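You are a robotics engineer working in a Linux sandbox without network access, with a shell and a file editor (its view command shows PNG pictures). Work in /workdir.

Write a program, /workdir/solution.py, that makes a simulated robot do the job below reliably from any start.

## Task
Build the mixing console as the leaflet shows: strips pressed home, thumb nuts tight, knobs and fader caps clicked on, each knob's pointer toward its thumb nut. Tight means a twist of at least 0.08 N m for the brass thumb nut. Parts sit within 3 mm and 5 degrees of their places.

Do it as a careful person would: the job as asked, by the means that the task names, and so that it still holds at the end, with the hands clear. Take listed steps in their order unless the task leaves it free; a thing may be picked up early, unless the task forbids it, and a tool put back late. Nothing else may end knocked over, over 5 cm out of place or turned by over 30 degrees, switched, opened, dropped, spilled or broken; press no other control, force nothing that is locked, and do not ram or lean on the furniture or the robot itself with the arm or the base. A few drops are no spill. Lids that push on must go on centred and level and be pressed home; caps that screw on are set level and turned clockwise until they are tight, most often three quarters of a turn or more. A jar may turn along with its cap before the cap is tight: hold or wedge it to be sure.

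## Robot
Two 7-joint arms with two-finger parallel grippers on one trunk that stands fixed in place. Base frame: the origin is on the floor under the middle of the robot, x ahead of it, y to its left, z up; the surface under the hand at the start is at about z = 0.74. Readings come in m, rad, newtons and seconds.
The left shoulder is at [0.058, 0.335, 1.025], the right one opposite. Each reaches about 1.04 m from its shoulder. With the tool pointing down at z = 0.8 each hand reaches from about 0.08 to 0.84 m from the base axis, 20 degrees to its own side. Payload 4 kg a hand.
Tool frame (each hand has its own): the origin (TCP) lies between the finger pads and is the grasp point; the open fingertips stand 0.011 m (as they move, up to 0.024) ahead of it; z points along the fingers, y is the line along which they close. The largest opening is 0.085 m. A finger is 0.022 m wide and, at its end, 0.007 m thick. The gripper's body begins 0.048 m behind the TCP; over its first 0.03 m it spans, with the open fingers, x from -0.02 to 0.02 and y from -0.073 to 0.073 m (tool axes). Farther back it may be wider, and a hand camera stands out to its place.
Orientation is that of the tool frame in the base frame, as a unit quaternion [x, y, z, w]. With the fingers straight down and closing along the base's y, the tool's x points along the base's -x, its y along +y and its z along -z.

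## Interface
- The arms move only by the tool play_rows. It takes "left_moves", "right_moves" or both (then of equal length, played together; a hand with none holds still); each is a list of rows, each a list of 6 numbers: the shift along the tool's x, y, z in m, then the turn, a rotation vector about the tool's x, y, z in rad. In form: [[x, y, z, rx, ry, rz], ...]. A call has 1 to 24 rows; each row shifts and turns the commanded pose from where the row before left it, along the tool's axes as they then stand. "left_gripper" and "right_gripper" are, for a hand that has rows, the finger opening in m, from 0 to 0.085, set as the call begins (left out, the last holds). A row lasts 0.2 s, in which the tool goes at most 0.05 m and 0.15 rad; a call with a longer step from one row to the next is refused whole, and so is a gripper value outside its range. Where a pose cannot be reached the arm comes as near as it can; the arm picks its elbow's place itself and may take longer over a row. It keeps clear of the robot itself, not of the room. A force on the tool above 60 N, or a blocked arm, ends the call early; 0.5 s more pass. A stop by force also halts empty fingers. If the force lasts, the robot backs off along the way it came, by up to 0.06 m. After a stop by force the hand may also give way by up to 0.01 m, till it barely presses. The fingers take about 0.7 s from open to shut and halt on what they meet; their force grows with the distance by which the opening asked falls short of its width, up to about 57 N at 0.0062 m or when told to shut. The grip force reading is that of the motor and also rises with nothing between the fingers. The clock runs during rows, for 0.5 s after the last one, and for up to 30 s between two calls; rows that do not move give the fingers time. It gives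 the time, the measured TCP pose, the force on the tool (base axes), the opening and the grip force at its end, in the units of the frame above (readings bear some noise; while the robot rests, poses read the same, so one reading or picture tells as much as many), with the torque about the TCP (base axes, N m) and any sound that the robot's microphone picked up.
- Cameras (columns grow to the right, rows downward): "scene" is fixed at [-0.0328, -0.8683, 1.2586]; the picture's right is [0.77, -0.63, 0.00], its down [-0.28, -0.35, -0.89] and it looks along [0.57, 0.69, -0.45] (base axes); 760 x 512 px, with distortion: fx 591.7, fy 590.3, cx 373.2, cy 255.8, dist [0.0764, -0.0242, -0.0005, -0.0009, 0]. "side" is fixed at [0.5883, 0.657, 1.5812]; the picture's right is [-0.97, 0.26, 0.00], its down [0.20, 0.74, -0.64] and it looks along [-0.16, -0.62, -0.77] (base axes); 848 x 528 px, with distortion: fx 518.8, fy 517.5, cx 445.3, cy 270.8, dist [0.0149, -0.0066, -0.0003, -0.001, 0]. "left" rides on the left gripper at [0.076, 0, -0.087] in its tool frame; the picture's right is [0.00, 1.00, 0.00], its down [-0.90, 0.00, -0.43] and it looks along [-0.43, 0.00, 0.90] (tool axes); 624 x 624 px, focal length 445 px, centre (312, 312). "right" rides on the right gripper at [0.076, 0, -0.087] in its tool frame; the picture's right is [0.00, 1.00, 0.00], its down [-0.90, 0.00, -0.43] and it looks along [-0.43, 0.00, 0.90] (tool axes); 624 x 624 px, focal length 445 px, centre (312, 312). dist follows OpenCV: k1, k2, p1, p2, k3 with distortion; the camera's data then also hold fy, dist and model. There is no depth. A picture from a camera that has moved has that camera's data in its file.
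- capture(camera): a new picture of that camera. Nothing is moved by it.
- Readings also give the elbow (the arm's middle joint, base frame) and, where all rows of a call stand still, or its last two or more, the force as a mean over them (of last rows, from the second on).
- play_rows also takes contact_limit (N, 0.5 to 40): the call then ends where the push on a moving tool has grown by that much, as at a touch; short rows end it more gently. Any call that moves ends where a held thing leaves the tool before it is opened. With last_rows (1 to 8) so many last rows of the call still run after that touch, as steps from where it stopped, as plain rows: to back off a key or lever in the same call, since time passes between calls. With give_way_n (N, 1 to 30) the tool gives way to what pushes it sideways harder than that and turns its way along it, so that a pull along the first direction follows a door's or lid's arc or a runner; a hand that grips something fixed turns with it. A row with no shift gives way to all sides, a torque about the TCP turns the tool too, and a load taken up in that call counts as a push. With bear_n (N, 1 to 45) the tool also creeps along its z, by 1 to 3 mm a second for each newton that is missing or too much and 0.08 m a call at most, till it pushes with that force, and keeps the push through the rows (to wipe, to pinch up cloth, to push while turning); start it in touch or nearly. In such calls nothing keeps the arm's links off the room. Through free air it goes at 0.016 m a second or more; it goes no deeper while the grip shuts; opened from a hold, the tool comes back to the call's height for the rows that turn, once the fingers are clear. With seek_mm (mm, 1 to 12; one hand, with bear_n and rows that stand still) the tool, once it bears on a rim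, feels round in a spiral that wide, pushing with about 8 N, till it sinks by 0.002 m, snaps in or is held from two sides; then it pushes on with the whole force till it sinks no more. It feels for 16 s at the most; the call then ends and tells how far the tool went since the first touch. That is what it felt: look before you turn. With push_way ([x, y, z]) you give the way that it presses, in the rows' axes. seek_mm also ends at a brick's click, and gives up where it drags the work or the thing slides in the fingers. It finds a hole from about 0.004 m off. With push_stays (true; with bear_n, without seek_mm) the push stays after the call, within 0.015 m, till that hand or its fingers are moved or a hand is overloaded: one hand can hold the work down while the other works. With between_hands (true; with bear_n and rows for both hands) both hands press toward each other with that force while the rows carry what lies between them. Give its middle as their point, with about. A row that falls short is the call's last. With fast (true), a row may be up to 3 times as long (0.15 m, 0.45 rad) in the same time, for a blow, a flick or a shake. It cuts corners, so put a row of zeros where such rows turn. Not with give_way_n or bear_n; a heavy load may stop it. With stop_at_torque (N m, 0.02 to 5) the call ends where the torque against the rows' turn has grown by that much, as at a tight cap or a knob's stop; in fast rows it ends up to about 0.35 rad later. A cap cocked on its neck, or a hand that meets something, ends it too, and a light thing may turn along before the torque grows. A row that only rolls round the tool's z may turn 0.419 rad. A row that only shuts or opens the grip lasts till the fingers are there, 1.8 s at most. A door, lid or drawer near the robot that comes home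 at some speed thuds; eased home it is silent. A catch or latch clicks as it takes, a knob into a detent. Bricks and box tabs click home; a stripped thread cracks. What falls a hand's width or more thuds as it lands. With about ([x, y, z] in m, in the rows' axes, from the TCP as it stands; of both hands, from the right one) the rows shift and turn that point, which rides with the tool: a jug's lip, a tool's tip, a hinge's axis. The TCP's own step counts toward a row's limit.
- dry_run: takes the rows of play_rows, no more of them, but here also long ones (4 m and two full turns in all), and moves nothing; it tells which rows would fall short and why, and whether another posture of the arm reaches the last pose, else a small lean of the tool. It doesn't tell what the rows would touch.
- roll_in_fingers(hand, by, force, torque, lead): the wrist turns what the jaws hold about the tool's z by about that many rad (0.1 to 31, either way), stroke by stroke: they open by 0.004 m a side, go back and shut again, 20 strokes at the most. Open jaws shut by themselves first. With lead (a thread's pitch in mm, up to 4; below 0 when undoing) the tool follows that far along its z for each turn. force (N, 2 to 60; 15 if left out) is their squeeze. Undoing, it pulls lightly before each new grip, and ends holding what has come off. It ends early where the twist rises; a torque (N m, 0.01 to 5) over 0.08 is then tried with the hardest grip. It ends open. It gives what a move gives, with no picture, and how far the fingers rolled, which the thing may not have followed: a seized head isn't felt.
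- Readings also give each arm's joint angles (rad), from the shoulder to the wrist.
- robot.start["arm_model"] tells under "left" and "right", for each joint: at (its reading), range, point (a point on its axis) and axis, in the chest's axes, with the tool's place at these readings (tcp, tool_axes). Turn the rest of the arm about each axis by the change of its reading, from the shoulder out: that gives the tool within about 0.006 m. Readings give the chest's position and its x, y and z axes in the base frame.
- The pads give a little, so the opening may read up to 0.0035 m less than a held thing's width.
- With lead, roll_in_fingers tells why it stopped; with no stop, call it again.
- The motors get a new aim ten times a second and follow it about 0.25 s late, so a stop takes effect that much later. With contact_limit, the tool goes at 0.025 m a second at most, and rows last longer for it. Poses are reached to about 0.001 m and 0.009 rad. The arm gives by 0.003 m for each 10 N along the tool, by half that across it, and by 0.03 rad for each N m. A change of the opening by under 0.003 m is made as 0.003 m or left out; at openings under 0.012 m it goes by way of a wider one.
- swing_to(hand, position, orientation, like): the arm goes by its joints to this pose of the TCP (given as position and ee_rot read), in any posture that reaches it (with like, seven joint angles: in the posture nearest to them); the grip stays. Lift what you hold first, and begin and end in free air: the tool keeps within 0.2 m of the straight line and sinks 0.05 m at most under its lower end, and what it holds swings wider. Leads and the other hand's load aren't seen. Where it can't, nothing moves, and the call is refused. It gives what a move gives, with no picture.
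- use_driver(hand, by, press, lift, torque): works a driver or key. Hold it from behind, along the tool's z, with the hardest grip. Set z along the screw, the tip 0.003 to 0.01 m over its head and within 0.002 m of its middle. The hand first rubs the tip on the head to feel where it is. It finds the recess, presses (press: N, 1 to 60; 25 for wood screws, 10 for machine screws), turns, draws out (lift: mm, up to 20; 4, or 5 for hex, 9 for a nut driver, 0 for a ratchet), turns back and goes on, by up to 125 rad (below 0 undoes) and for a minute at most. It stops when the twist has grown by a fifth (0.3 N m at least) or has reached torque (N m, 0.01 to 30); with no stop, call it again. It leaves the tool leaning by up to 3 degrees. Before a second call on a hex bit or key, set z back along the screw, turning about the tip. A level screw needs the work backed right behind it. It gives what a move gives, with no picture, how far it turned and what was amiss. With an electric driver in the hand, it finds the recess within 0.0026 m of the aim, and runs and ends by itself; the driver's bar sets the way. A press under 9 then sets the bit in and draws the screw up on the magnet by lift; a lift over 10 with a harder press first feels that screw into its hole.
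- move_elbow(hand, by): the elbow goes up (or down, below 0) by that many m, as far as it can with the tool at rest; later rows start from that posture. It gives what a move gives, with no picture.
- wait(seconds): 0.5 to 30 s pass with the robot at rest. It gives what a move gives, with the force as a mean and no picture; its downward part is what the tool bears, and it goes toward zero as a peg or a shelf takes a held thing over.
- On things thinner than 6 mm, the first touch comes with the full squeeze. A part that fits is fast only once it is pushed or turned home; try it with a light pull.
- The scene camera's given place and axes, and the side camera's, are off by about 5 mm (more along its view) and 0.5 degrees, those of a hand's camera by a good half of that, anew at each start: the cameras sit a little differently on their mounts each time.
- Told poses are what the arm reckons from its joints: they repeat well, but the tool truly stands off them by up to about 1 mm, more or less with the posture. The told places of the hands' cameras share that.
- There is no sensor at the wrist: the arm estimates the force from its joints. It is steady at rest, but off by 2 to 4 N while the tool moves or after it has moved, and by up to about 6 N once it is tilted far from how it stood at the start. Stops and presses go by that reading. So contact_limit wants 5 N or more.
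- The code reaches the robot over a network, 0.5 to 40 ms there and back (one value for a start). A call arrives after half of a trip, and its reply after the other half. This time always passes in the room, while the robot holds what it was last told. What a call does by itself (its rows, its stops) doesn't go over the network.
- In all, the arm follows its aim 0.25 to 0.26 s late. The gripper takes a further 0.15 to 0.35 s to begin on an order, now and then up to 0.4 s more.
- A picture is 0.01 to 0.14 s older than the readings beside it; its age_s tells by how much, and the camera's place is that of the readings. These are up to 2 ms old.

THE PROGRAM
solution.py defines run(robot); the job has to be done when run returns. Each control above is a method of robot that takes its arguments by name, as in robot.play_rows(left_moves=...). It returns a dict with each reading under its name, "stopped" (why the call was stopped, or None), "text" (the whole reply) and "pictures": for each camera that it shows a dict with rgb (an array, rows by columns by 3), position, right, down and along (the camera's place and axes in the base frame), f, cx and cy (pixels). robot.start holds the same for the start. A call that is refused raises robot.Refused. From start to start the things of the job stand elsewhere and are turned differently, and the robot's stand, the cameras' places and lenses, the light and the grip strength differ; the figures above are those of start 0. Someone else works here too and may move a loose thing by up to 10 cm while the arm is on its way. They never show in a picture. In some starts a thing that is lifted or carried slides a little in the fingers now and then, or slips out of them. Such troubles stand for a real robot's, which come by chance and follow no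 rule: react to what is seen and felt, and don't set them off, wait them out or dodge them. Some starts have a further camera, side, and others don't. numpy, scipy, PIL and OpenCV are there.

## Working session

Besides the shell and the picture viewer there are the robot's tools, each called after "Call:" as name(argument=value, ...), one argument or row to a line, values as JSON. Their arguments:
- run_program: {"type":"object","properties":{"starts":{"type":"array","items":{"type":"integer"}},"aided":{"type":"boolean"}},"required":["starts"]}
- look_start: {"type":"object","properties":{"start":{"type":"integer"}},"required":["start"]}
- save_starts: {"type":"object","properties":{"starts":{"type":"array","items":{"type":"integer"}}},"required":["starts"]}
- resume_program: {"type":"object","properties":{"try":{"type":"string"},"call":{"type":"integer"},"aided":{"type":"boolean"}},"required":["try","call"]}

Start 0 reads:
time_s: 0.0
left_position: [0.4224, 0.1826, 1.1002]
left_ee_rot: [0.0, 1.0, 0.0, 0.0]
left_wrist_force: [0.0, 0.2, 0.0]
left_moment: [-0.02, 0.0, 0.0]
left_width: 0.0851
left_grasp_force: 0.0
left_joint angles: [-0.346, 0.328, -1.023, 1.452, 0.279, 1.517, 2.473]
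left_elbow: [0.18, 0.3821, 1.425]
right_position: [0.4261, -0.173, 1.1018]
right_ee_rot: [0.0, 1.0, 0.0, 0.0]
right_wrist_force: [-0.2, -0.1, 0.5]
right_moment: [0.03, -0.03, -0.01]
right_width: 0.0851
right_grasp_force: 0.1
right_joint angles: [-0.206, 0.298, -0.84, 1.428, 0.222, 1.511, 2.517]
right_elbow: [0.1751, -0.3621, 1.4281]
chest position: [-0.0, 0.0002, 1.0248]
chest axes: [[1.0, -0.0004, 0.0], [0.0004, 1.0, 0.0], [0.0, 0.0, 1.0]]
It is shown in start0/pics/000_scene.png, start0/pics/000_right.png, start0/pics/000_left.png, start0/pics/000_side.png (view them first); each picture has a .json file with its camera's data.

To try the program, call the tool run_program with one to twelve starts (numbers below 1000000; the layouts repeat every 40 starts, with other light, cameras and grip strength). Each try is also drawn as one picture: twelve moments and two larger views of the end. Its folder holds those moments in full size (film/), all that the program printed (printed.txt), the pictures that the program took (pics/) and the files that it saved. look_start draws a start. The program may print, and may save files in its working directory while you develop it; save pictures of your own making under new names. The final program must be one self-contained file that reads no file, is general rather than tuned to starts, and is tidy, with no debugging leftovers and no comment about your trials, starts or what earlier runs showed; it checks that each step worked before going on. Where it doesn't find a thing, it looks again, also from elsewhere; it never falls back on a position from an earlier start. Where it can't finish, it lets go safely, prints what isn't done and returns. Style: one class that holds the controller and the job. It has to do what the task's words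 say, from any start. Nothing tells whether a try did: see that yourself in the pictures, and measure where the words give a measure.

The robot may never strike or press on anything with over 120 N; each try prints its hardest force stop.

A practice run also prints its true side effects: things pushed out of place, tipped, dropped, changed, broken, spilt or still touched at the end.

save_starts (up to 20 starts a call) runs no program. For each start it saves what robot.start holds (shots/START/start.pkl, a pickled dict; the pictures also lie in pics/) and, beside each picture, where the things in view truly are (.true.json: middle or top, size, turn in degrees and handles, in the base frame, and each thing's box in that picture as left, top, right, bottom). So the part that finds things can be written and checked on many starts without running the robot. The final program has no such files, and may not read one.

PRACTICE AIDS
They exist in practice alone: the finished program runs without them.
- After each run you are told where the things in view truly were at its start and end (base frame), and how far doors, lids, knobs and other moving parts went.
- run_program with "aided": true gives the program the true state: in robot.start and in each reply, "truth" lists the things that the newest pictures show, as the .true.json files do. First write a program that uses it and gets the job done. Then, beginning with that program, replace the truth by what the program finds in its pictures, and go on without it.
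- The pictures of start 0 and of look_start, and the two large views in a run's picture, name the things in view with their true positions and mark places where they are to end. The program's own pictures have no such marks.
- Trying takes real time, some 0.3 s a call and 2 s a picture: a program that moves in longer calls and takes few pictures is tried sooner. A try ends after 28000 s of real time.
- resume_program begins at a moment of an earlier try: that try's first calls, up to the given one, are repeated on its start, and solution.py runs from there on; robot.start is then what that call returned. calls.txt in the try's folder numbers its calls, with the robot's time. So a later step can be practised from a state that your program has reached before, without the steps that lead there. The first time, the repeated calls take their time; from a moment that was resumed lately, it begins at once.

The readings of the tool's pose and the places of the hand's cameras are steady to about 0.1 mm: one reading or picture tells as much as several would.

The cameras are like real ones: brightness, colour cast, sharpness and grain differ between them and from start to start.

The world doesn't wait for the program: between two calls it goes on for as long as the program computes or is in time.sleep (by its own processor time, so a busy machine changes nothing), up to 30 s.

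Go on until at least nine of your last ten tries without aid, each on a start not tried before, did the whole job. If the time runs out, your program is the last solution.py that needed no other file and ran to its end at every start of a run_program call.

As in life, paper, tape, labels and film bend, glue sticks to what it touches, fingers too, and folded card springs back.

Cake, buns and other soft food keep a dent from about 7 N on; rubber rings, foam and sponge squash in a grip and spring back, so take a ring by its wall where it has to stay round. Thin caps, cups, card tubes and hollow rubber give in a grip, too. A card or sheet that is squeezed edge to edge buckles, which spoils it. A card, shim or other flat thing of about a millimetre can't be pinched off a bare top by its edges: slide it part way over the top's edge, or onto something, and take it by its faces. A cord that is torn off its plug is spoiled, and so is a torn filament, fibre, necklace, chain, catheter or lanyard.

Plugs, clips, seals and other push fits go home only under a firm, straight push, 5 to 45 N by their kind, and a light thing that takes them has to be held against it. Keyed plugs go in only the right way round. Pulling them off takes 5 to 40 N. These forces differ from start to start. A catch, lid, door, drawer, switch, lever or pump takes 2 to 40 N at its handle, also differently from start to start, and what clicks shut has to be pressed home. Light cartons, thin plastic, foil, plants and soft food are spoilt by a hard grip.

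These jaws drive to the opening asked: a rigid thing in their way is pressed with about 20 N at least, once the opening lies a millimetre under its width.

```bash
cd /workdir; ls -laR . | head -50; for f in start0/pics/*.json; do echo $f; cat $f; echo; done; nproc; free -g; python3 -c "import cv2, numpy, scipy; print(cv2.__version__, numpy.__version__, scipy.__version__)"; python3 --version
```

```text
.:
total 16
drwxr-xr-x  4 agent agent 4096 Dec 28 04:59 .
drwxr-xr-x 22 root  root  4096 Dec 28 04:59 ..
drwxr-xr-x  2 agent agent 4096 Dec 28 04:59 pics
drwxr-xr-x  3 agent agent 4096 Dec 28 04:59 start0

./pics:
total 8
drwxr-xr-x 2 agent agent 4096 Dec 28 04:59 .
drwxr-xr-x 4 agent agent 4096 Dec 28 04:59 ..

./start0:
total 12
drwxr-xr-x 3 agent agent 4096 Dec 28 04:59 .
drwxr-xr-x 4 agent agent 4096 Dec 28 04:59 ..
drwxr-xr-x 2 agent agent 4096 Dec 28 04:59 pics

./start0/pics:
total 2232
drwxr-xr-x 2 agent agent   4096 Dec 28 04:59 .
drwxr-xr-x 3 agent agent   4096 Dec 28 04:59 ..
-rw-r--r-- 1 agent agent    193 Jan  1  1970 000_left.json
-rw-r--r-- 1 agent agent 580348 Jan  1  1970 000_left.png
-rw-r--r-- 1 agent agent    195 Jan  1  1970 000_right.json
-rw-r--r-- 1 agent agent 494585 Jan  1  1970 000_right.png
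-rw-r--r-- 1 agent agent    280 Jan  1  1970 000_scene.json
-rw-r--r-- 1 agent agent 550678 Jan  1  1970 000_scene.png
-rw-r--r-- 1 agent agent    275 Jan  1  1970 000_side.json
-rw-r--r-- 1 agent agent 628506 Jan  1  1970 000_side.png
start0/pics/000_left.json
{"position": [0.3456, 0.1824, 1.1853], "right": [-0.0008, 1.0, 0.0002], "down": [0.9033, 0.0006, 0.429], "along": [0.429, 0.0005, -0.9033], "f": 444.9, "cx": 312.0, "cy": 312.0, "age_s": 0.018}
start0/pics/000_right.json
{"position": [0.3498, -0.1725, 1.1879], "right": [0.0009, 1.0, 0.0001], "down": [0.903, -0.0009, 0.4296], "along": [0.4296, -0.0002, -0.903], "f": 444.9, "cx": 312.0, "cy": 312.0, "age_s": 0.048}
start0/pics/000_scene.json
{"position": [-0.0328, -0.8683, 1.2586], "right": [0.7748, -0.6322, 0.0], "down": [-0.2835, -0.3474, -0.8939], "along": [0.5651, 0.6925, -0.4484], "f": 591.7, "cx": 373.2, "cy": 255.8, "fy": 590.3, "dist": [0.0764, -0.0242, -0.0005, -0.0009, 0], "model": "radial", "age_s": 0.056}
start0/pics/000_side.json
{"position": [0.5883, 0.657, 1.5812], "right": [-0.9667, 0.256, 0.0], "down": [0.1969, 0.7437, -0.6389], "along": [-0.1635, -0.6176, -0.7693], "f": 518.8, "cx": 445.3, "cy": 270.8, "fy": 517.5, "dist": [0.0149, -0.0066, -0.0003, -0.001, 0], "model": "radial", "age_s": 0.078}
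2
               total        used        free      shared  buff/cache   available
Mem:               3           0           3           0           0           3
Swap:              0           0           0
4.12.0 2.3.5 1.16.1
Python 3.13.15
```

View /workdir/start0/pics/000_scene.png

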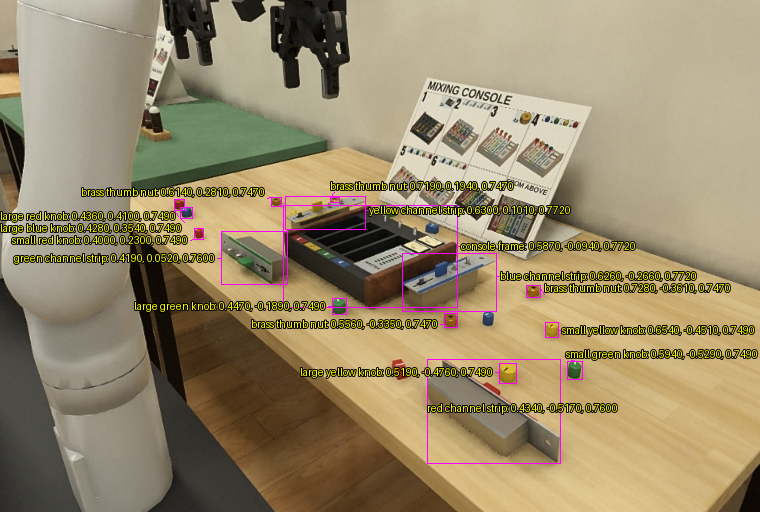

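View /workdir/start0/pics/000_right.png

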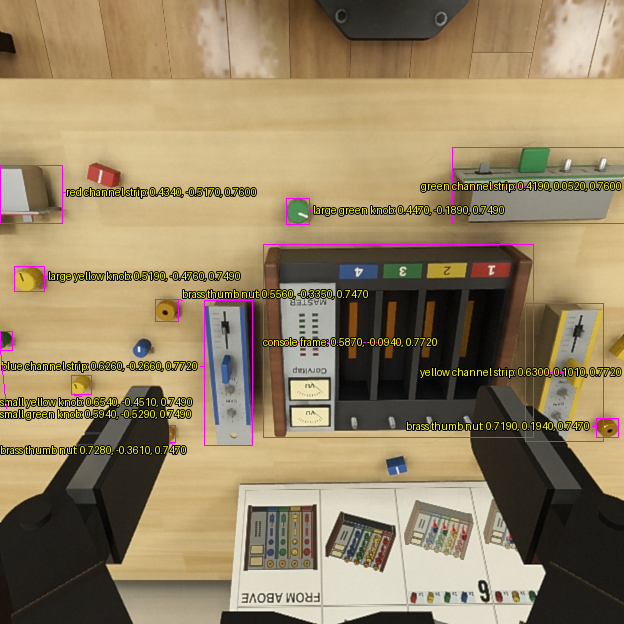

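View /workdir/start0/pics/000_left.png

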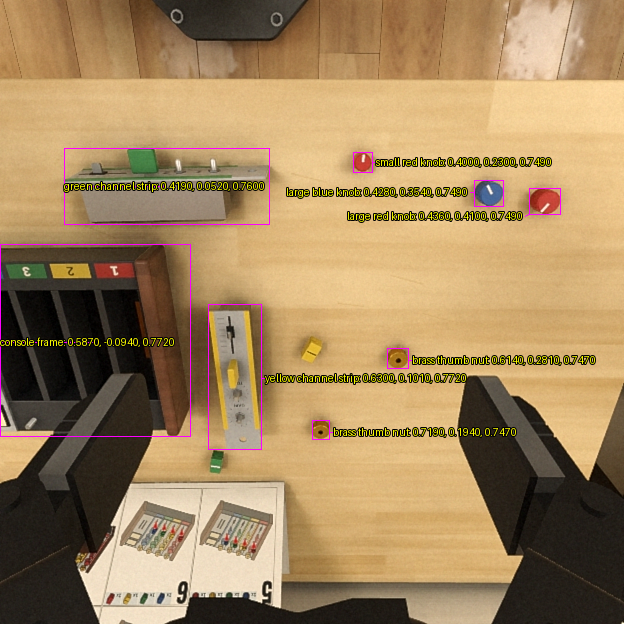

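View /workdir/start0/pics/000_side.png

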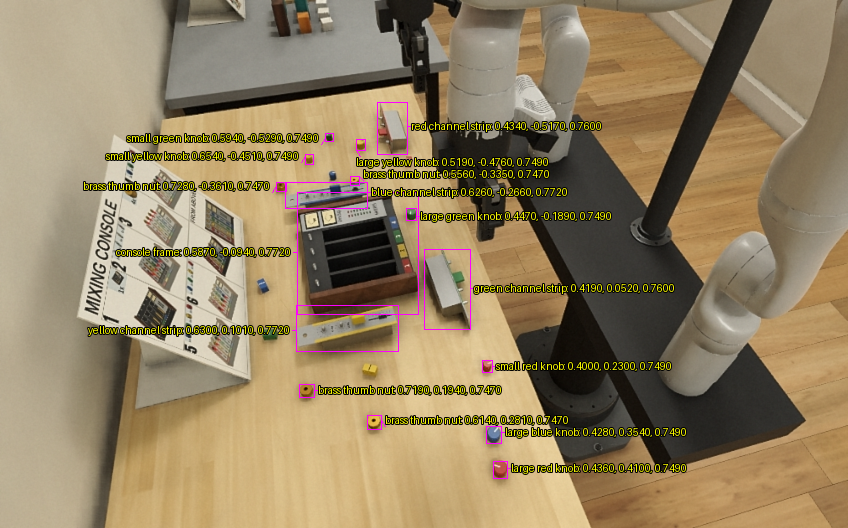

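Call:
save_starts(
  starts=[0,1,2,3,4,5,6,7,8,9,10,11,12,13,14,15,16,17,18,19],
)

```text
shots/0: start.pkl, pics/000_scene.true.json, pics/000_right.true.json, pics/000_left.true.json, pics/000_side.true.json
shots/1: start.pkl, pics/000_scene.true.json, pics/000_right.true.json, pics/000_left.true.json, pics/000_side.true.json
shots/2: start.pkl, pics/000_scene.true.json, pics/000_right.true.json, pics/000_left.true.json, pics/000_side.true.json
shots/3: start.pkl, pics/000_scene.true.json, pics/000_right.true.json, pics/000_left.true.json, pics/000_side.true.json
shots/4: start.pkl, pics/000_scene.true.json, pics/000_right.true.json, pics/000_left.true.json, pics/000_side.true.json
shots/5: start.pkl, pics/000_scene.true.json, pics/000_right.true.json, pics/000_left.true.json, pics/000_side.true.json
shots/6: start.pkl, pics/000_scene.true.json, pics/000_right.true.json, pics/000_left.true.json, pics/000_side.true.json
shots/7: start.pkl, pics/000_scene.true.json, pics/000_right.true.json, pics/000_left.true.json, pics/000_side.true.json
shots/8: start.pkl, pics/000_scene.true.json, pics/000_right.true.json, pics/000_left.true.json, pics/000_side.true.json
shots/9: start.pkl, pics/000_scene.true.json, pics/000_right.true.json, pics/000_left.true.json, pics/000_side.true.json
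shots/10: start.pkl, pics/000_scene.true.json, pics/000_right.true.json, pics/000_left.true.json, pics/000_side.true.json
shots/11: start.pkl, pics/000_scene.true.json, pics/000_right.true.json, pics/000_left.true.json, pics/000_side.true.json
shots/12: start.pkl, pics/000_scene.true.json, pics/000_right.true.json, pics/000_left.true.json, pics/000_side.true.json
shots/13: start.pkl, pics/000_scene.true.json, pics/000_right.true.json, pics/000_left.true.json, pics/000_side.true.json
shots/14: start.pkl, pics/000_scene.true.json, pics/000_right.true.json, pics/000_left.true.json, pics/000_side.true.json
shots/15: start.pkl, pics/000_scene.true.json, pics/000_right.true.json, pics/000_left.true.json, pics/000_side.true.json
shots/16: start.pkl, pics/000_scene.true.json, pics/000_right.true.json, pics/000_left.true.json, pics/000_side.true.json
shots/17: start.pkl, pics/000_scene.true.json, pics/000_right.true.json, pics/000_left.true.json, pics/000_side.true.json
shots/18: start.pkl, pics/000_scene.true.json, pics/000_right.true.json, pics/000_left.true.json, pics/000_side.true.json
shots/19: start.pkl, pics/000_scene.true.json, pics/000_right.true.json, pics/000_left.true.json, pics/000_side.true.json
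```

Call:
look_start(
  start=1,
)

```text
time_s: 0.0
left_position: [0.4305, 0.1607, 1.0535]
left_ee_rot: [0.0, 1.0, 0.001, -0.001]
left_wrist_force: [0.1, 0.0, 0.0]
left_moment: [0.0, 0.02, 0.01]
left_width: 0.0853
left_grasp_force: 0.1
left_joint angles: [-0.091, 0.319, -0.705, 1.534, 0.209, 1.367, 2.508]
left_elbow: [0.187, 0.348, 1.4261]
right_position: [0.4711, -0.2712, 1.0121]
right_ee_rot: [0.001, 1.0, 0.0, 0.0]
right_wrist_force: [0.2, 0.0, 0.1]
right_moment: [0.0, 0.0, 0.02]
right_width: 0.0853
right_grasp_force: 0.0
right_joint angles: [-0.642, 0.597, -1.286, 1.602, 0.581, 1.386, 2.433]
right_elbow: [0.2391, -0.4771, 1.376]
chest position: [-0.0001, 0.0, 1.0248]
chest axes: [[1.0, -0.0004, 0.0], [0.0004, 1.0, 0.0], [0.0, 0.0, 1.0]]
pictures: runs/002_start1/pics/000_scene.png, runs/002_start1/pics/000_right.png, runs/002_start1/pics/000_left.png, runs/002_start1/pics/000_side.png
```

```bash
cd /workdir; ls shots/0 shots/0/pics; for f in shots/0/pics/*.true.json; do echo $f; cat $f; echo; done; python3 -c "
import pickle
d=pickle.load(open('shots/0/start.pkl','rb'))
for k,v in d.items():
    if k=='pictures':
        for c,p in v.items(): print(c,{a:(b if a!='rgb' else b.shape) for a,b in p.items()})
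    else: print(k,':',v)
"
```

```text
shots/0:
pics
start.pkl

shots/0/pics:
000_left.json
000_left.png
000_left.true.json
000_right.json
000_right.png
000_right.true.json
000_scene.json
000_scene.png
000_scene.true.json
000_side.json
000_side.png
000_side.true.json
shots/0/pics/000_left.true.json
{"time_s": 0.0, "things": [{"name": "console frame", "centre": [0.587, -0.094, 0.772], "size": [0.252, 0.209, 0.064], "yaw": -89.0, "tilt": 0, "foot_top_z": [0.74, 0.804], "box": [0, 244, 190, 436]}, {"name": "red channel strip", "centre": [0.434, -0.517, 0.76], "size": [0.041, 0.18, 0.065], "yaw": 179.0, "tilt": 84, "foot_top_z": [0.736, 0.783]}, {"name": "yellow channel strip", "centre": [0.63, 0.101, 0.772], "size": [0.041, 0.18, 0.065], "yaw": -89.0, "tilt": 0, "foot_top_z": [0.74, 0.805], "box": [208, 304, 261, 449]}, {"name": "green channel strip", "centre": [0.419, 0.052, 0.76], "size": [0.041, 0.18, 0.065], "yaw": 1.0, "tilt": 84, "foot_top_z": [0.736, 0.783], "box": [64, 148, 269, 224]}, {"name": "blue channel strip", "centre": [0.626, -0.266, 0.772], "size": [0.041, 0.18, 0.065], "yaw": -91.0, "tilt": 0, "foot_top_z": [0.74, 0.805]}, {"name": "brass thumb nut", "centre": [0.728, -0.361, 0.747], "size": [0.021, 0.02, 0.015], "yaw": 172.0, "tilt": 0, "foot_top_z": [0.74, 0.755]}, {"name": "brass thumb nut", "centre": [0.556, -0.335, 0.747], "size": [0.021, 0.02, 0.015], "yaw": -86.0, "tilt": 0, "foot_top_z": [0.74, 0.755]}, {"name": "brass thumb nut", "centre": [0.719, 0.194, 0.747], "size": [0.021, 0.02, 0.015], "yaw": 16.0, "tilt": 0, "foot_top_z": [0.74, 0.755], "box": [312, 420, 329, 439]}, {"name": "brass thumb nut", "centre": [0.614, 0.281, 0.747], "size": [0.021, 0.02, 0.015], "yaw": 91.0, "tilt": 0, "foot_top_z": [0.74, 0.755], "box": [387, 348, 408, 368]}, {"name":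 "large red knob", "centre": [0.436, 0.41, 0.749], "size": [0.022, 0.021, 0.018], "yaw": -125.0, "tilt": 0, "foot_top_z": [0.74, 0.758], "box": [529, 188, 560, 214]}, {"name": "large yellow knob", "centre": [0.519, -0.476, 0.749], "size": [0.022, 0.021, 0.018], "yaw": 96.0, "tilt": 0, "foot_top_z": [0.74, 0.758]}, {"name": "large green knob", "centre": [0.447, -0.189, 0.749], "size": [0.022, 0.021, 0.018], "yaw": -22.0, "tilt": 0, "foot_top_z": [0.74, 0.758]}, {"name": "large blue knob", "centre": [0.428, 0.354, 0.749], "size": [0.022, 0.021, 0.018], "yaw": 124.0, "tilt": 0, "foot_top_z": [0.74, 0.758], "box": [474, 180, 503, 206]}, {"name": "small red knob", "centre": [0.4, 0.23, 0.749], "size": [0.016, 0.015, 0.018], "yaw": 87.0, "tilt": 0, "foot_top_z": [0.74, 0.758], "box": [353, 152, 372, 172]}, {"name": "small yellow knob", "centre": [0.654, -0.451, 0.749], "size": [0.016, 0.015, 0.018], "yaw": 99.0, "tilt": 0, "foot_top_z": [0.74, 0.758]}, {"name": "small green knob", "centre": [0.594, -0.529, 0.749], "size": [0.016, 0.015, 0.018], "yaw": -52.0, "tilt": 0, "foot_top_z": [0.74, 0.758]}]}
shots/0/pics/000_right.true.json
{"time_s": 0.0, "things": [{"name": "console frame", "centre": [0.587, -0.094, 0.772], "size": [0.252, 0.209, 0.064], "yaw": -89.0, "tilt": 0, "foot_top_z": [0.74, 0.804], "box": [263, 244, 533, 437]}, {"name": "red channel strip", "centre": [0.434, -0.517, 0.76], "size": [0.041, 0.18, 0.065], "yaw": 179.0, "tilt": 84, "foot_top_z": [0.736, 0.783], "box": [0, 165, 62, 223]}, {"name": "yellow channel strip", "centre": [0.63, 0.101, 0.772], "size": [0.041, 0.18, 0.065], "yaw": -89.0, "tilt": 0, "foot_top_z": [0.74, 0.805], "box": [525, 303, 603, 441]}, {"name": "green channel strip", "centre": [0.419, 0.052, 0.76], "size": [0.041, 0.18, 0.065], "yaw":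 1.0, "tilt": 84, "foot_top_z": [0.736, 0.783], "box": [452, 147, 624, 223]}, {"name": "blue channel strip", "centre": [0.626, -0.266, 0.772], "size": [0.041, 0.18, 0.065], "yaw": -91.0, "tilt": 0, "foot_top_z": [0.74, 0.805], "box": [204, 300, 252, 445]}, {"name": "brass thumb nut", "centre": [0.728, -0.361, 0.747], "size": [0.021, 0.02, 0.015], "yaw": 172.0, "tilt": 0, "foot_top_z": [0.74, 0.755], "box": [169, 425, 175, 442]}, {"name": "brass thumb nut", "centre": [0.556, -0.335, 0.747], "size": [0.021, 0.02, 0.015], "yaw": -86.0, "tilt": 0, "foot_top_z": [0.74, 0.755], "box": [155, 299, 178, 321]}, {"name": "brass thumb nut", "centre": [0.719, 0.194, 0.747], "size": [0.021, 0.02, 0.015], "yaw": 16.0, "tilt": 0, "foot_top_z": [0.74, 0.755], "box": [596, 418, 618, 437]}, {"name": "brass thumb nut", "centre": [0.614, 0.281, 0.747], "size": [0.021, 0.02, 0.015], "yaw": 91.0, "tilt": 0, "foot_top_z": [0.74, 0.755]}, {"name": "large red knob", "centre": [0.436, 0.41, 0.749], "size": [0.022, 0.021, 0.018], "yaw": -125.0, "tilt": 0, "foot_top_z": [0.74, 0.758]}, {"name": "large yellow knob", "centre": [0.519, -0.476, 0.749], "size": [0.022, 0.021, 0.018], "yaw": 96.0, "tilt": 0, "foot_top_z": [0.74, 0.758], "box": [14, 266, 44, 291]}, {"name": "large green knob", "centre": [0.447, -0.189, 0.749], "size": [0.022, 0.021, 0.018], "yaw": -22.0, "tilt": 0, "foot_top_z": [0.74, 0.758], "box": [286, 198, 309, 224]}, {"name": "large blue knob", "centre": [0.428, 0.354, 0.749], "size": [0.022, 0.021, 0.018], "yaw": 124.0, "tilt": 0, "foot_top_z": [0.74, 0.758]}, {"name": "small red knob", "centre": [0.4, 0.23, 0.749], "size": [0.016, 0.015, 0.018], "yaw": 87.0, "tilt": 0, "foot_top_z": [0.74, 0.758]}, {"name": "small yellow knob", "centre": [0.654, -0.451, 0.749], "size": [0.016, 0.015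, 0.018], "yaw": 99.0, "tilt": 0, "foot_top_z": [0.74, 0.758], "box": [71, 375, 91, 394]}, {"name": "small green knob", "centre": [0.594, -0.529, 0.749], "size": [0.016, 0.015, 0.018], "yaw": -52.0, "tilt": 0, "foot_top_z": [0.74, 0.758], "box": [0, 331, 12, 350]}]}
shots/0/pics/000_scene.true.json
{"time_s": 0.0, "things": [{"name": "console frame", "centre": [0.587, -0.094, 0.772], "size": [0.252, 0.209, 0.064], "yaw": -89.0, "tilt": 0, "foot_top_z": [0.74, 0.804], "box": [283, 205, 457, 307]}, {"name": "red channel strip", "centre": [0.434, -0.517, 0.76], "size": [0.041, 0.18, 0.065], "yaw": 179.0, "tilt": 84, "foot_top_z": [0.736, 0.783], "box": [427, 359, 560, 463]}, {"name": "yellow channel strip", "centre": [0.63, 0.101, 0.772], "size": [0.041, 0.18, 0.065], "yaw": -89.0, "tilt": 0, "foot_top_z": [0.74, 0.805], "box": [285, 196, 365, 229]}, {"name": "green channel strip", "centre": [0.419, 0.052, 0.76], "size": [0.041, 0.18, 0.065], "yaw": 1.0, "tilt": 84, "foot_top_z": [0.736, 0.783], "box": [221, 231, 287, 284]}, {"name": "blue channel strip", "centre": [0.626, -0.266, 0.772], "size": [0.041, 0.18, 0.065], "yaw": -91.0, "tilt": 0, "foot_top_z": [0.74, 0.805], "box": [402, 253, 496, 311]}, {"name": "brass thumb nut", "centre": [0.728, -0.361, 0.747], "size": [0.021, 0.02, 0.015], "yaw": 172.0, "tilt": 0, "foot_top_z": [0.74, 0.755], "box": [526, 285, 540, 297]}, {"name": "brass thumb nut", "centre": [0.556, -0.335, 0.747], "size": [0.021, 0.02, 0.015], "yaw": -86.0, "tilt": 0, "foot_top_z": [0.74, 0.755], "box": [444, 313, 457, 327]}, {"name": "brass thumb nut", "centre": [0.719, 0.194, 0.747], "size": [0.021, 0.02, 0.015], "yaw": 16.0, "tilt": 0, "foot_top_z": [0.74, 0.755], "box": [330, 197, 339, 202]}, {"name": "brass thumb nut", "centre": [0.614, 0.281, 0.747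], "size": [0.021, 0.02, 0.015], "yaw": 91.0, "tilt": 0, "foot_top_z": [0.74, 0.755], "box": [271, 197, 281, 206]}, {"name": "large red knob", "centre": [0.436, 0.41, 0.749], "size": [0.022, 0.021, 0.018], "yaw": -125.0, "tilt": 0, "foot_top_z": [0.74, 0.758], "box": [174, 199, 184, 210]}, {"name": "large yellow knob", "centre": [0.519, -0.476, 0.749], "size": [0.022, 0.021, 0.018], "yaw": 96.0, "tilt": 0, "foot_top_z": [0.74, 0.758], "box": [499, 363, 516, 383]}, {"name": "large green knob", "centre": [0.447, -0.189, 0.749], "size": [0.022, 0.021, 0.018], "yaw": -22.0, "tilt": 0, "foot_top_z": [0.74, 0.758], "box": [332, 298, 346, 314]}, {"name": "large blue knob", "centre": [0.428, 0.354, 0.749], "size": [0.022, 0.021, 0.018], "yaw": 124.0, "tilt": 0, "foot_top_z": [0.74, 0.758], "box": [180, 207, 192, 218]}, {"name": "small red knob", "centre": [0.4, 0.23, 0.749], "size": [0.016, 0.015, 0.018], "yaw": 87.0, "tilt": 0, "foot_top_z": [0.74, 0.758], "box": [194, 228, 203, 239]}, {"name": "small yellow knob", "centre": [0.654, -0.451, 0.749], "size": [0.016, 0.015, 0.018], "yaw": 99.0, "tilt": 0, "foot_top_z": [0.74, 0.758], "box": [545, 322, 558, 337]}, {"name": "small green knob", "centre": [0.594, -0.529, 0.749], "size": [0.016, 0.015, 0.018], "yaw": -52.0, "tilt": 0, "foot_top_z": [0.74, 0.758], "box": [567, 361, 582, 379]}]}
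shots/0/pics/000_side.true.json
{"time_s": 0.0, "things": [{"name": "console frame", "centre": [0.587, -0.094, 0.772], "size": [0.252, 0.209, 0.064], "yaw": -89.0, "tilt": 0, "foot_top_z": [0.74, 0.804], "box": [297, 192, 418, 314]}, {"name": "red channel strip", "centre": [0.434, -0.517, 0.76], "size": [0.041, 0.18, 0.065], "yaw": 179.0, "tilt": 84, "foot_top_z": [0.736, 0.783], "box": [377, 102, 407, 154]}, {"name": "yellow channel strip", "centre": [0.63, 0.101, 0.772], "size": [0.041, 0.18, 0.065], "yaw": -89.0, "tilt": 0, "foot_top_z": [0.74, 0.805], "box": [296, 305, 398, 351]}, {"name": "green channel strip", "centre": [0.419, 0.052, 0.76], "size": [0.041, 0.18, 0.065], "yaw": 1.0, "tilt": 84, "foot_top_z": [0.736, 0.783], "box": [424, 249, 470, 329]}, {"name": "blue channel strip", "centre": [0.626, -0.266, 0.772], "size": [0.041, 0.18, 0.065], "yaw": -91.0, "tilt": 0, "foot_top_z": [0.74, 0.805], "box": [285, 182, 367, 208]}, {"name": "brass thumb nut", "centre": [0.728, -0.361, 0.747], "size": [0.021, 0.02, 0.015], "yaw": 172.0, "tilt": 0, "foot_top_z": [0.74, 0.755], "box": [276, 182, 286, 191]}, {"name": "brass thumb nut", "centre": [0.556, -0.335, 0.747], "size": [0.021, 0.02, 0.015], "yaw": -86.0, "tilt": 0, "foot_top_z": [0.74, 0.755], "box": [350, 176, 359, 185]}, {"name": "brass thumb nut", "centre": [0.719, 0.194, 0.747], "size": [0.021, 0.02, 0.015], "yaw": 16.0, "tilt": 0, "foot_top_z": [0.74, 0.755], "box": [299, 384, 314, 397]}, {"name": "brass thumb nut", "centre": [0.614, 0.281, 0.747], "size": [0.021, 0.02, 0.015], "yaw": 91.0, "tilt": 0, "foot_top_z": [0.74, 0.755], "box": [367, 415, 381, 429]}, {"name": "large red knob", "centre": [0.436, 0.41, 0.749], "size": [0.022, 0.021, 0.018], "yaw": -125.0, "tilt": 0, "foot_top_z": [0.74, 0.758], "box":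 [493, 461, 507, 478]}, {"name": "large yellow knob", "centre": [0.519, -0.476, 0.749], "size": [0.022, 0.021, 0.018], "yaw": 96.0, "tilt": 0, "foot_top_z": [0.74, 0.758], "box": [356, 139, 365, 150]}, {"name": "large green knob", "centre": [0.447, -0.189, 0.749], "size": [0.022, 0.021, 0.018], "yaw": -22.0, "tilt": 0, "foot_top_z": [0.74, 0.758], "box": [406, 208, 416, 220]}, {"name": "large blue knob", "centre": [0.428, 0.354, 0.749], "size": [0.022, 0.021, 0.018], "yaw": 124.0, "tilt": 0, "foot_top_z": [0.74, 0.758], "box": [486, 426, 501, 443]}, {"name": "small red knob", "centre": [0.4, 0.23, 0.749], "size": [0.016, 0.015, 0.018], "yaw": 87.0, "tilt": 0, "foot_top_z": [0.74, 0.758], "box": [482, 360, 492, 372]}, {"name": "small yellow knob", "centre": [0.654, -0.451, 0.749], "size": [0.016, 0.015, 0.018], "yaw": 99.0, "tilt": 0, "foot_top_z": [0.74, 0.758], "box": [305, 154, 313, 164]}, {"name": "small green knob", "centre": [0.594, -0.529, 0.749], "size": [0.016, 0.015, 0.018], "yaw": -52.0, "tilt": 0, "foot_top_z": [0.74, 0.758], "box": [325, 133, 333, 141]}]}
stopped : None
text : time_s: 0.0
left_position: [0.4224, 0.1826, 1.1002]
left_ee_rot: [0.0, 1.0, 0.0, 0.0]
left_wrist_force: [0.0, 0.2, 0.0]
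left_moment: [-0.02, 0.0, 0.0]
left_width: 0.0851
left_grasp_force: 0.0
left_joint angles: [-0.346, 0.328, -1.023, 1.452, 0.279, 1.517, 2.473]
left_elbow: [0.18, 0.3821, 1.425]
right_position: [0.4261, -0.173, 1.1018]
right_ee_rot: [0.0, 1.0, 0.0, 0.0]
right_wrist_force: [-0.2, -0.1, 0.5]
right_moment: [0.03, -0.03, -0.01]
right_width: 0.0851
right_grasp_force: 0.1
right_joint angles: [-0.206, 0.298, -0.84, 1.428, 0.222, 1.511, 2.517]
right_elbow: [0.1751, -0.3621, 1.4281]
chest position: [-0.0, 0.0002, 1.0248]
chest axes: [[1.0, -0.0004, 0.0], [0.0004, 1.0, 0.0], [0.0, 0.0, 1.0]]
time_s : 0.0
left_position : [0.4224, 0.1826, 1.1002]
left_ee_rot : [0.0, 1.0, 0.0, 0.0]
left_wrist_force : [0.0, 0.2, 0.0]
left_moment : [-0.02, 0.0, 0.0]
left_width : 0.0851
left_grasp_force : 0.0
left_joint angles : [-0.346, 0.328, -1.023, 1.452, 0.279, 1.517, 2.473]
left_elbow : [0.18, 0.3821, 1.425]
right_position : [0.4261, -0.173, 1.1018]
right_ee_rot : [0.0, 1.0, 0.0, 0.0]
right_wrist_force : [-0.2, -0.1, 0.5]
right_moment : [0.03, -0.03, -0.01]
right_width : 0.0851
right_grasp_force : 0.1
right_joint angles : [-0.206, 0.298, -0.84, 1.428, 0.222, 1.511, 2.517]
right_elbow : [0.1751, -0.3621, 1.4281]
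chest position : [-0.0, 0.0002, 1.0248]
chest axes : [[1.0, -0.0004, 0.0], [0.0004, 1.0, 0.0], [0.0, 0.0, 1.0]]
scene {'position': array([-0.0328, -0.8683,  1.2586]), 'right': array([ 0.7748, -0.6322,  0.    ]), 'down': array([-0.2835, -0.3474, -0.8939]), 'along': array([ 0.5651,  0.6925, -0.4484]), 'f': 591.7, 'cx': 373.2, 'cy': 255.8, 'fy': 590.3, 'dist': array([ 0.0764, -0.0242, -0.0005, -0.0009,  0.    ]), 'model': 'radial', 'age_s': 0.056, 'rgb': (512, 760, 3)}
right {'position': array([ 0.3498, -0.1725,  1.1879]), 'right': array([9.e-04, 1.e+00, 1.e-04]), 'down': array([ 9.030e-01, -9.000e-04,  4.296e-01]), 'along': array([ 4.296e-01, -2.000e-04, -9.030e-01]), 'f': 444.9, 'cx': 312.0, 'cy': 312.0, 'age_s': 0.048, 'rgb': (624, 624, 3)}
left {'position': array([0.3456, 0.1824, 1.1853]), 'right': array([-8.e-04,  1.e+00,  2.e-04]), 'down': array([9.033e-01, 6.000e-04, 4.290e-01]), 'along': array([ 4.290e-01,  5.000e-04, -9.033e-01]), 'f': 444.9, 'cx': 312.0, 'cy': 312.0, 'age_s': 0.018, 'rgb': (624, 624, 3)}
side {'position': array([0.5883, 0.657 , 1.5812]), 'right': array([-0.9667,  0.256 ,  0.    ]), 'down': array([ 0.1969,  0.7437, -0.6389]), 'along': array([-0.1635, -0.6176, -0.7693]), 'f': 518.8, 'cx': 445.3, 'cy': 270.8, 'fy': 517.5, 'dist': array([ 0.0149, -0.0066, -0.0003, -0.001 ,  0.    ]), 'model': 'radial', 'age_s': 0.078, 'rgb': (528, 848, 3)}
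arm_model : {'left': {'at': [-0.3461, 0.32812, -1.02329, 1.45142, 0.27943, 1.51739, 2.47261], 'range': [[-3.05433, 3.05433], [-2.19911, 2.19911], [-3.05433, 3.05433], [0.03491, 2.53073], [-3.05433, 3.05433], [-2.04204, 2.04204], [-3.05433, 3.05433]], 'point': [[0.06, 0.33, -0.1284], [0.0582, 0.3351, 0.0], [0.1198, 0.3641, 0.1992], [0.1799, 0.3822, 0.4001], [0.3395, 0.2484, 0.3906], [0.4225, 0.1828, 0.3849], [0.4223, 0.1827, 0.2174]], 'axis': [[0.0, 0.0, -1.0], [-0.3393, 0.9407, 0.0], [0.3032, 0.1093, 0.9466], [0.5838, 0.7639, -0.2752], [0.7839, -0.6185, -0.0538], [0.6194, 0.7851, 0.0003], [-0.0001, 0.0005, -1.0]], 'slides': [False, False, False, False, False, False, False], 'tcp': [0.4223, 0.1828, 0.0754], 'tool_axes': [[-1.0, -0.0011, 0.0001], [-0.0011, 1.0, 0.0005], [-0.0001, 0.0005, -1.0]]}, 'right': {'at': [-0.20525, 0.29845, -0.83915, 1.42803, 0.22113, 1.5118, 2.51659], 'range': [[-3.05433, 3.05433], [-2.19911, 2.19911], [-3.05433, 3.05433], [0.03491, 2.53073], [-3.05433, 3.05433], [-2.04204, 2.04204], [-3.05433, 3.05433]], 'point': [[0.06, -0.33, -0.1284], [0.0589, -0.3353, 0.0], [0.1182, -0.3541, 0.2011], [0.1751, -0.3616, 0.4036], [0.3404, -0.2349, 0.3928], [0.426, -0.1729, 0.3866], [0.426, -0.1727, 0.2192]], 'axis': [[0.0, 0.0, 1.0], [0.2038, 0.979, 0.0], [-0.2878, 0.0599, -0.9558], [-0.5602, 0.799, 0.2188], [-0.8098, -0.5838, 0.0584], [-0.5848, 0.8112, -0.0002], [-0.0006, -0.0001, 1.0]], 'slides': [False, False, False, False, False, False, False], 'tcp': [0.4261, -0.1727, 0.0771], 'tool_axes': [[-1.0, 0.0004, -0.0006], [0.0004, 1.0, 0.0001], [0.0006, 0.0001, -1.0]]}}
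```

Call:
save_starts(
  starts=[20,21,22,23,24,25,26,27,28,29,30,31,32,33,34,35,36,37,38,39],
)

```text
shots/20: start.pkl, pics/000_scene.true.json, pics/000_right.true.json, pics/000_left.true.json, pics/000_side.true.json
shots/21: start.pkl, pics/000_scene.true.json, pics/000_right.true.json, pics/000_left.true.json, pics/000_side.true.json
shots/22: start.pkl, pics/000_scene.true.json, pics/000_right.true.json, pics/000_left.true.json, pics/000_side.true.json
shots/23: start.pkl, pics/000_scene.true.json, pics/000_right.true.json, pics/000_left.true.json, pics/000_side.true.json
shots/24: start.pkl, pics/000_scene.true.json, pics/000_right.true.json, pics/000_left.true.json, pics/000_side.true.json
shots/25: start.pkl, pics/000_scene.true.json, pics/000_right.true.json, pics/000_left.true.json, pics/000_side.true.json
shots/26: start.pkl, pics/000_scene.true.json, pics/000_right.true.json, pics/000_left.true.json, pics/000_side.true.json
shots/27: start.pkl, pics/000_scene.true.json, pics/000_right.true.json, pics/000_left.true.json, pics/000_side.true.json
shots/28: start.pkl, pics/000_scene.true.json, pics/000_right.true.json, pics/000_left.true.json, pics/000_side.true.json
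shots/29: start.pkl, pics/000_scene.true.json, pics/000_right.true.json, pics/000_left.true.json, pics/000_side.true.json
shots/30: start.pkl, pics/000_scene.true.json, pics/000_right.true.json, pics/000_left.true.json, pics/000_side.true.json
shots/31: start.pkl, pics/000_scene.true.json, pics/000_right.true.json, pics/000_left.true.json, pics/000_side.true.json
shots/32: start.pkl, pics/000_scene.true.json, pics/000_right.true.json, pics/000_left.true.json, pics/000_side.true.json
shots/33: start.pkl, pics/000_scene.true.json, pics/000_right.true.json, pics/000_left.true.json, pics/000_side.true.json
shots/34: start.pkl, pics/000_scene.true.json, pics/000_right.true.json, pics/000_left.true.json, pics/000_side.true.json
shots/35: start.pkl, pics/000_scene.true.json, pics/000_right.true.json, pics/000_left.true.json, pics/000_side.true.json
shots/36: start.pkl, pics/000_scene.true.json, pics/000_right.true.json, pics/000_left.true.json, pics/000_side.true.json
shots/37: start.pkl, pics/000_scene.true.json, pics/000_right.true.json, pics/000_left.true.json, pics/000_side.true.json
shots/38: start.pkl, pics/000_scene.true.json, pics/000_right.true.json, pics/000_left.true.json, pics/000_side.true.json
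shots/39: start.pkl, pics/000_scene.true.json, pics/000_right.true.json, pics/000_left.true.json, pics/000_side.true.json
```

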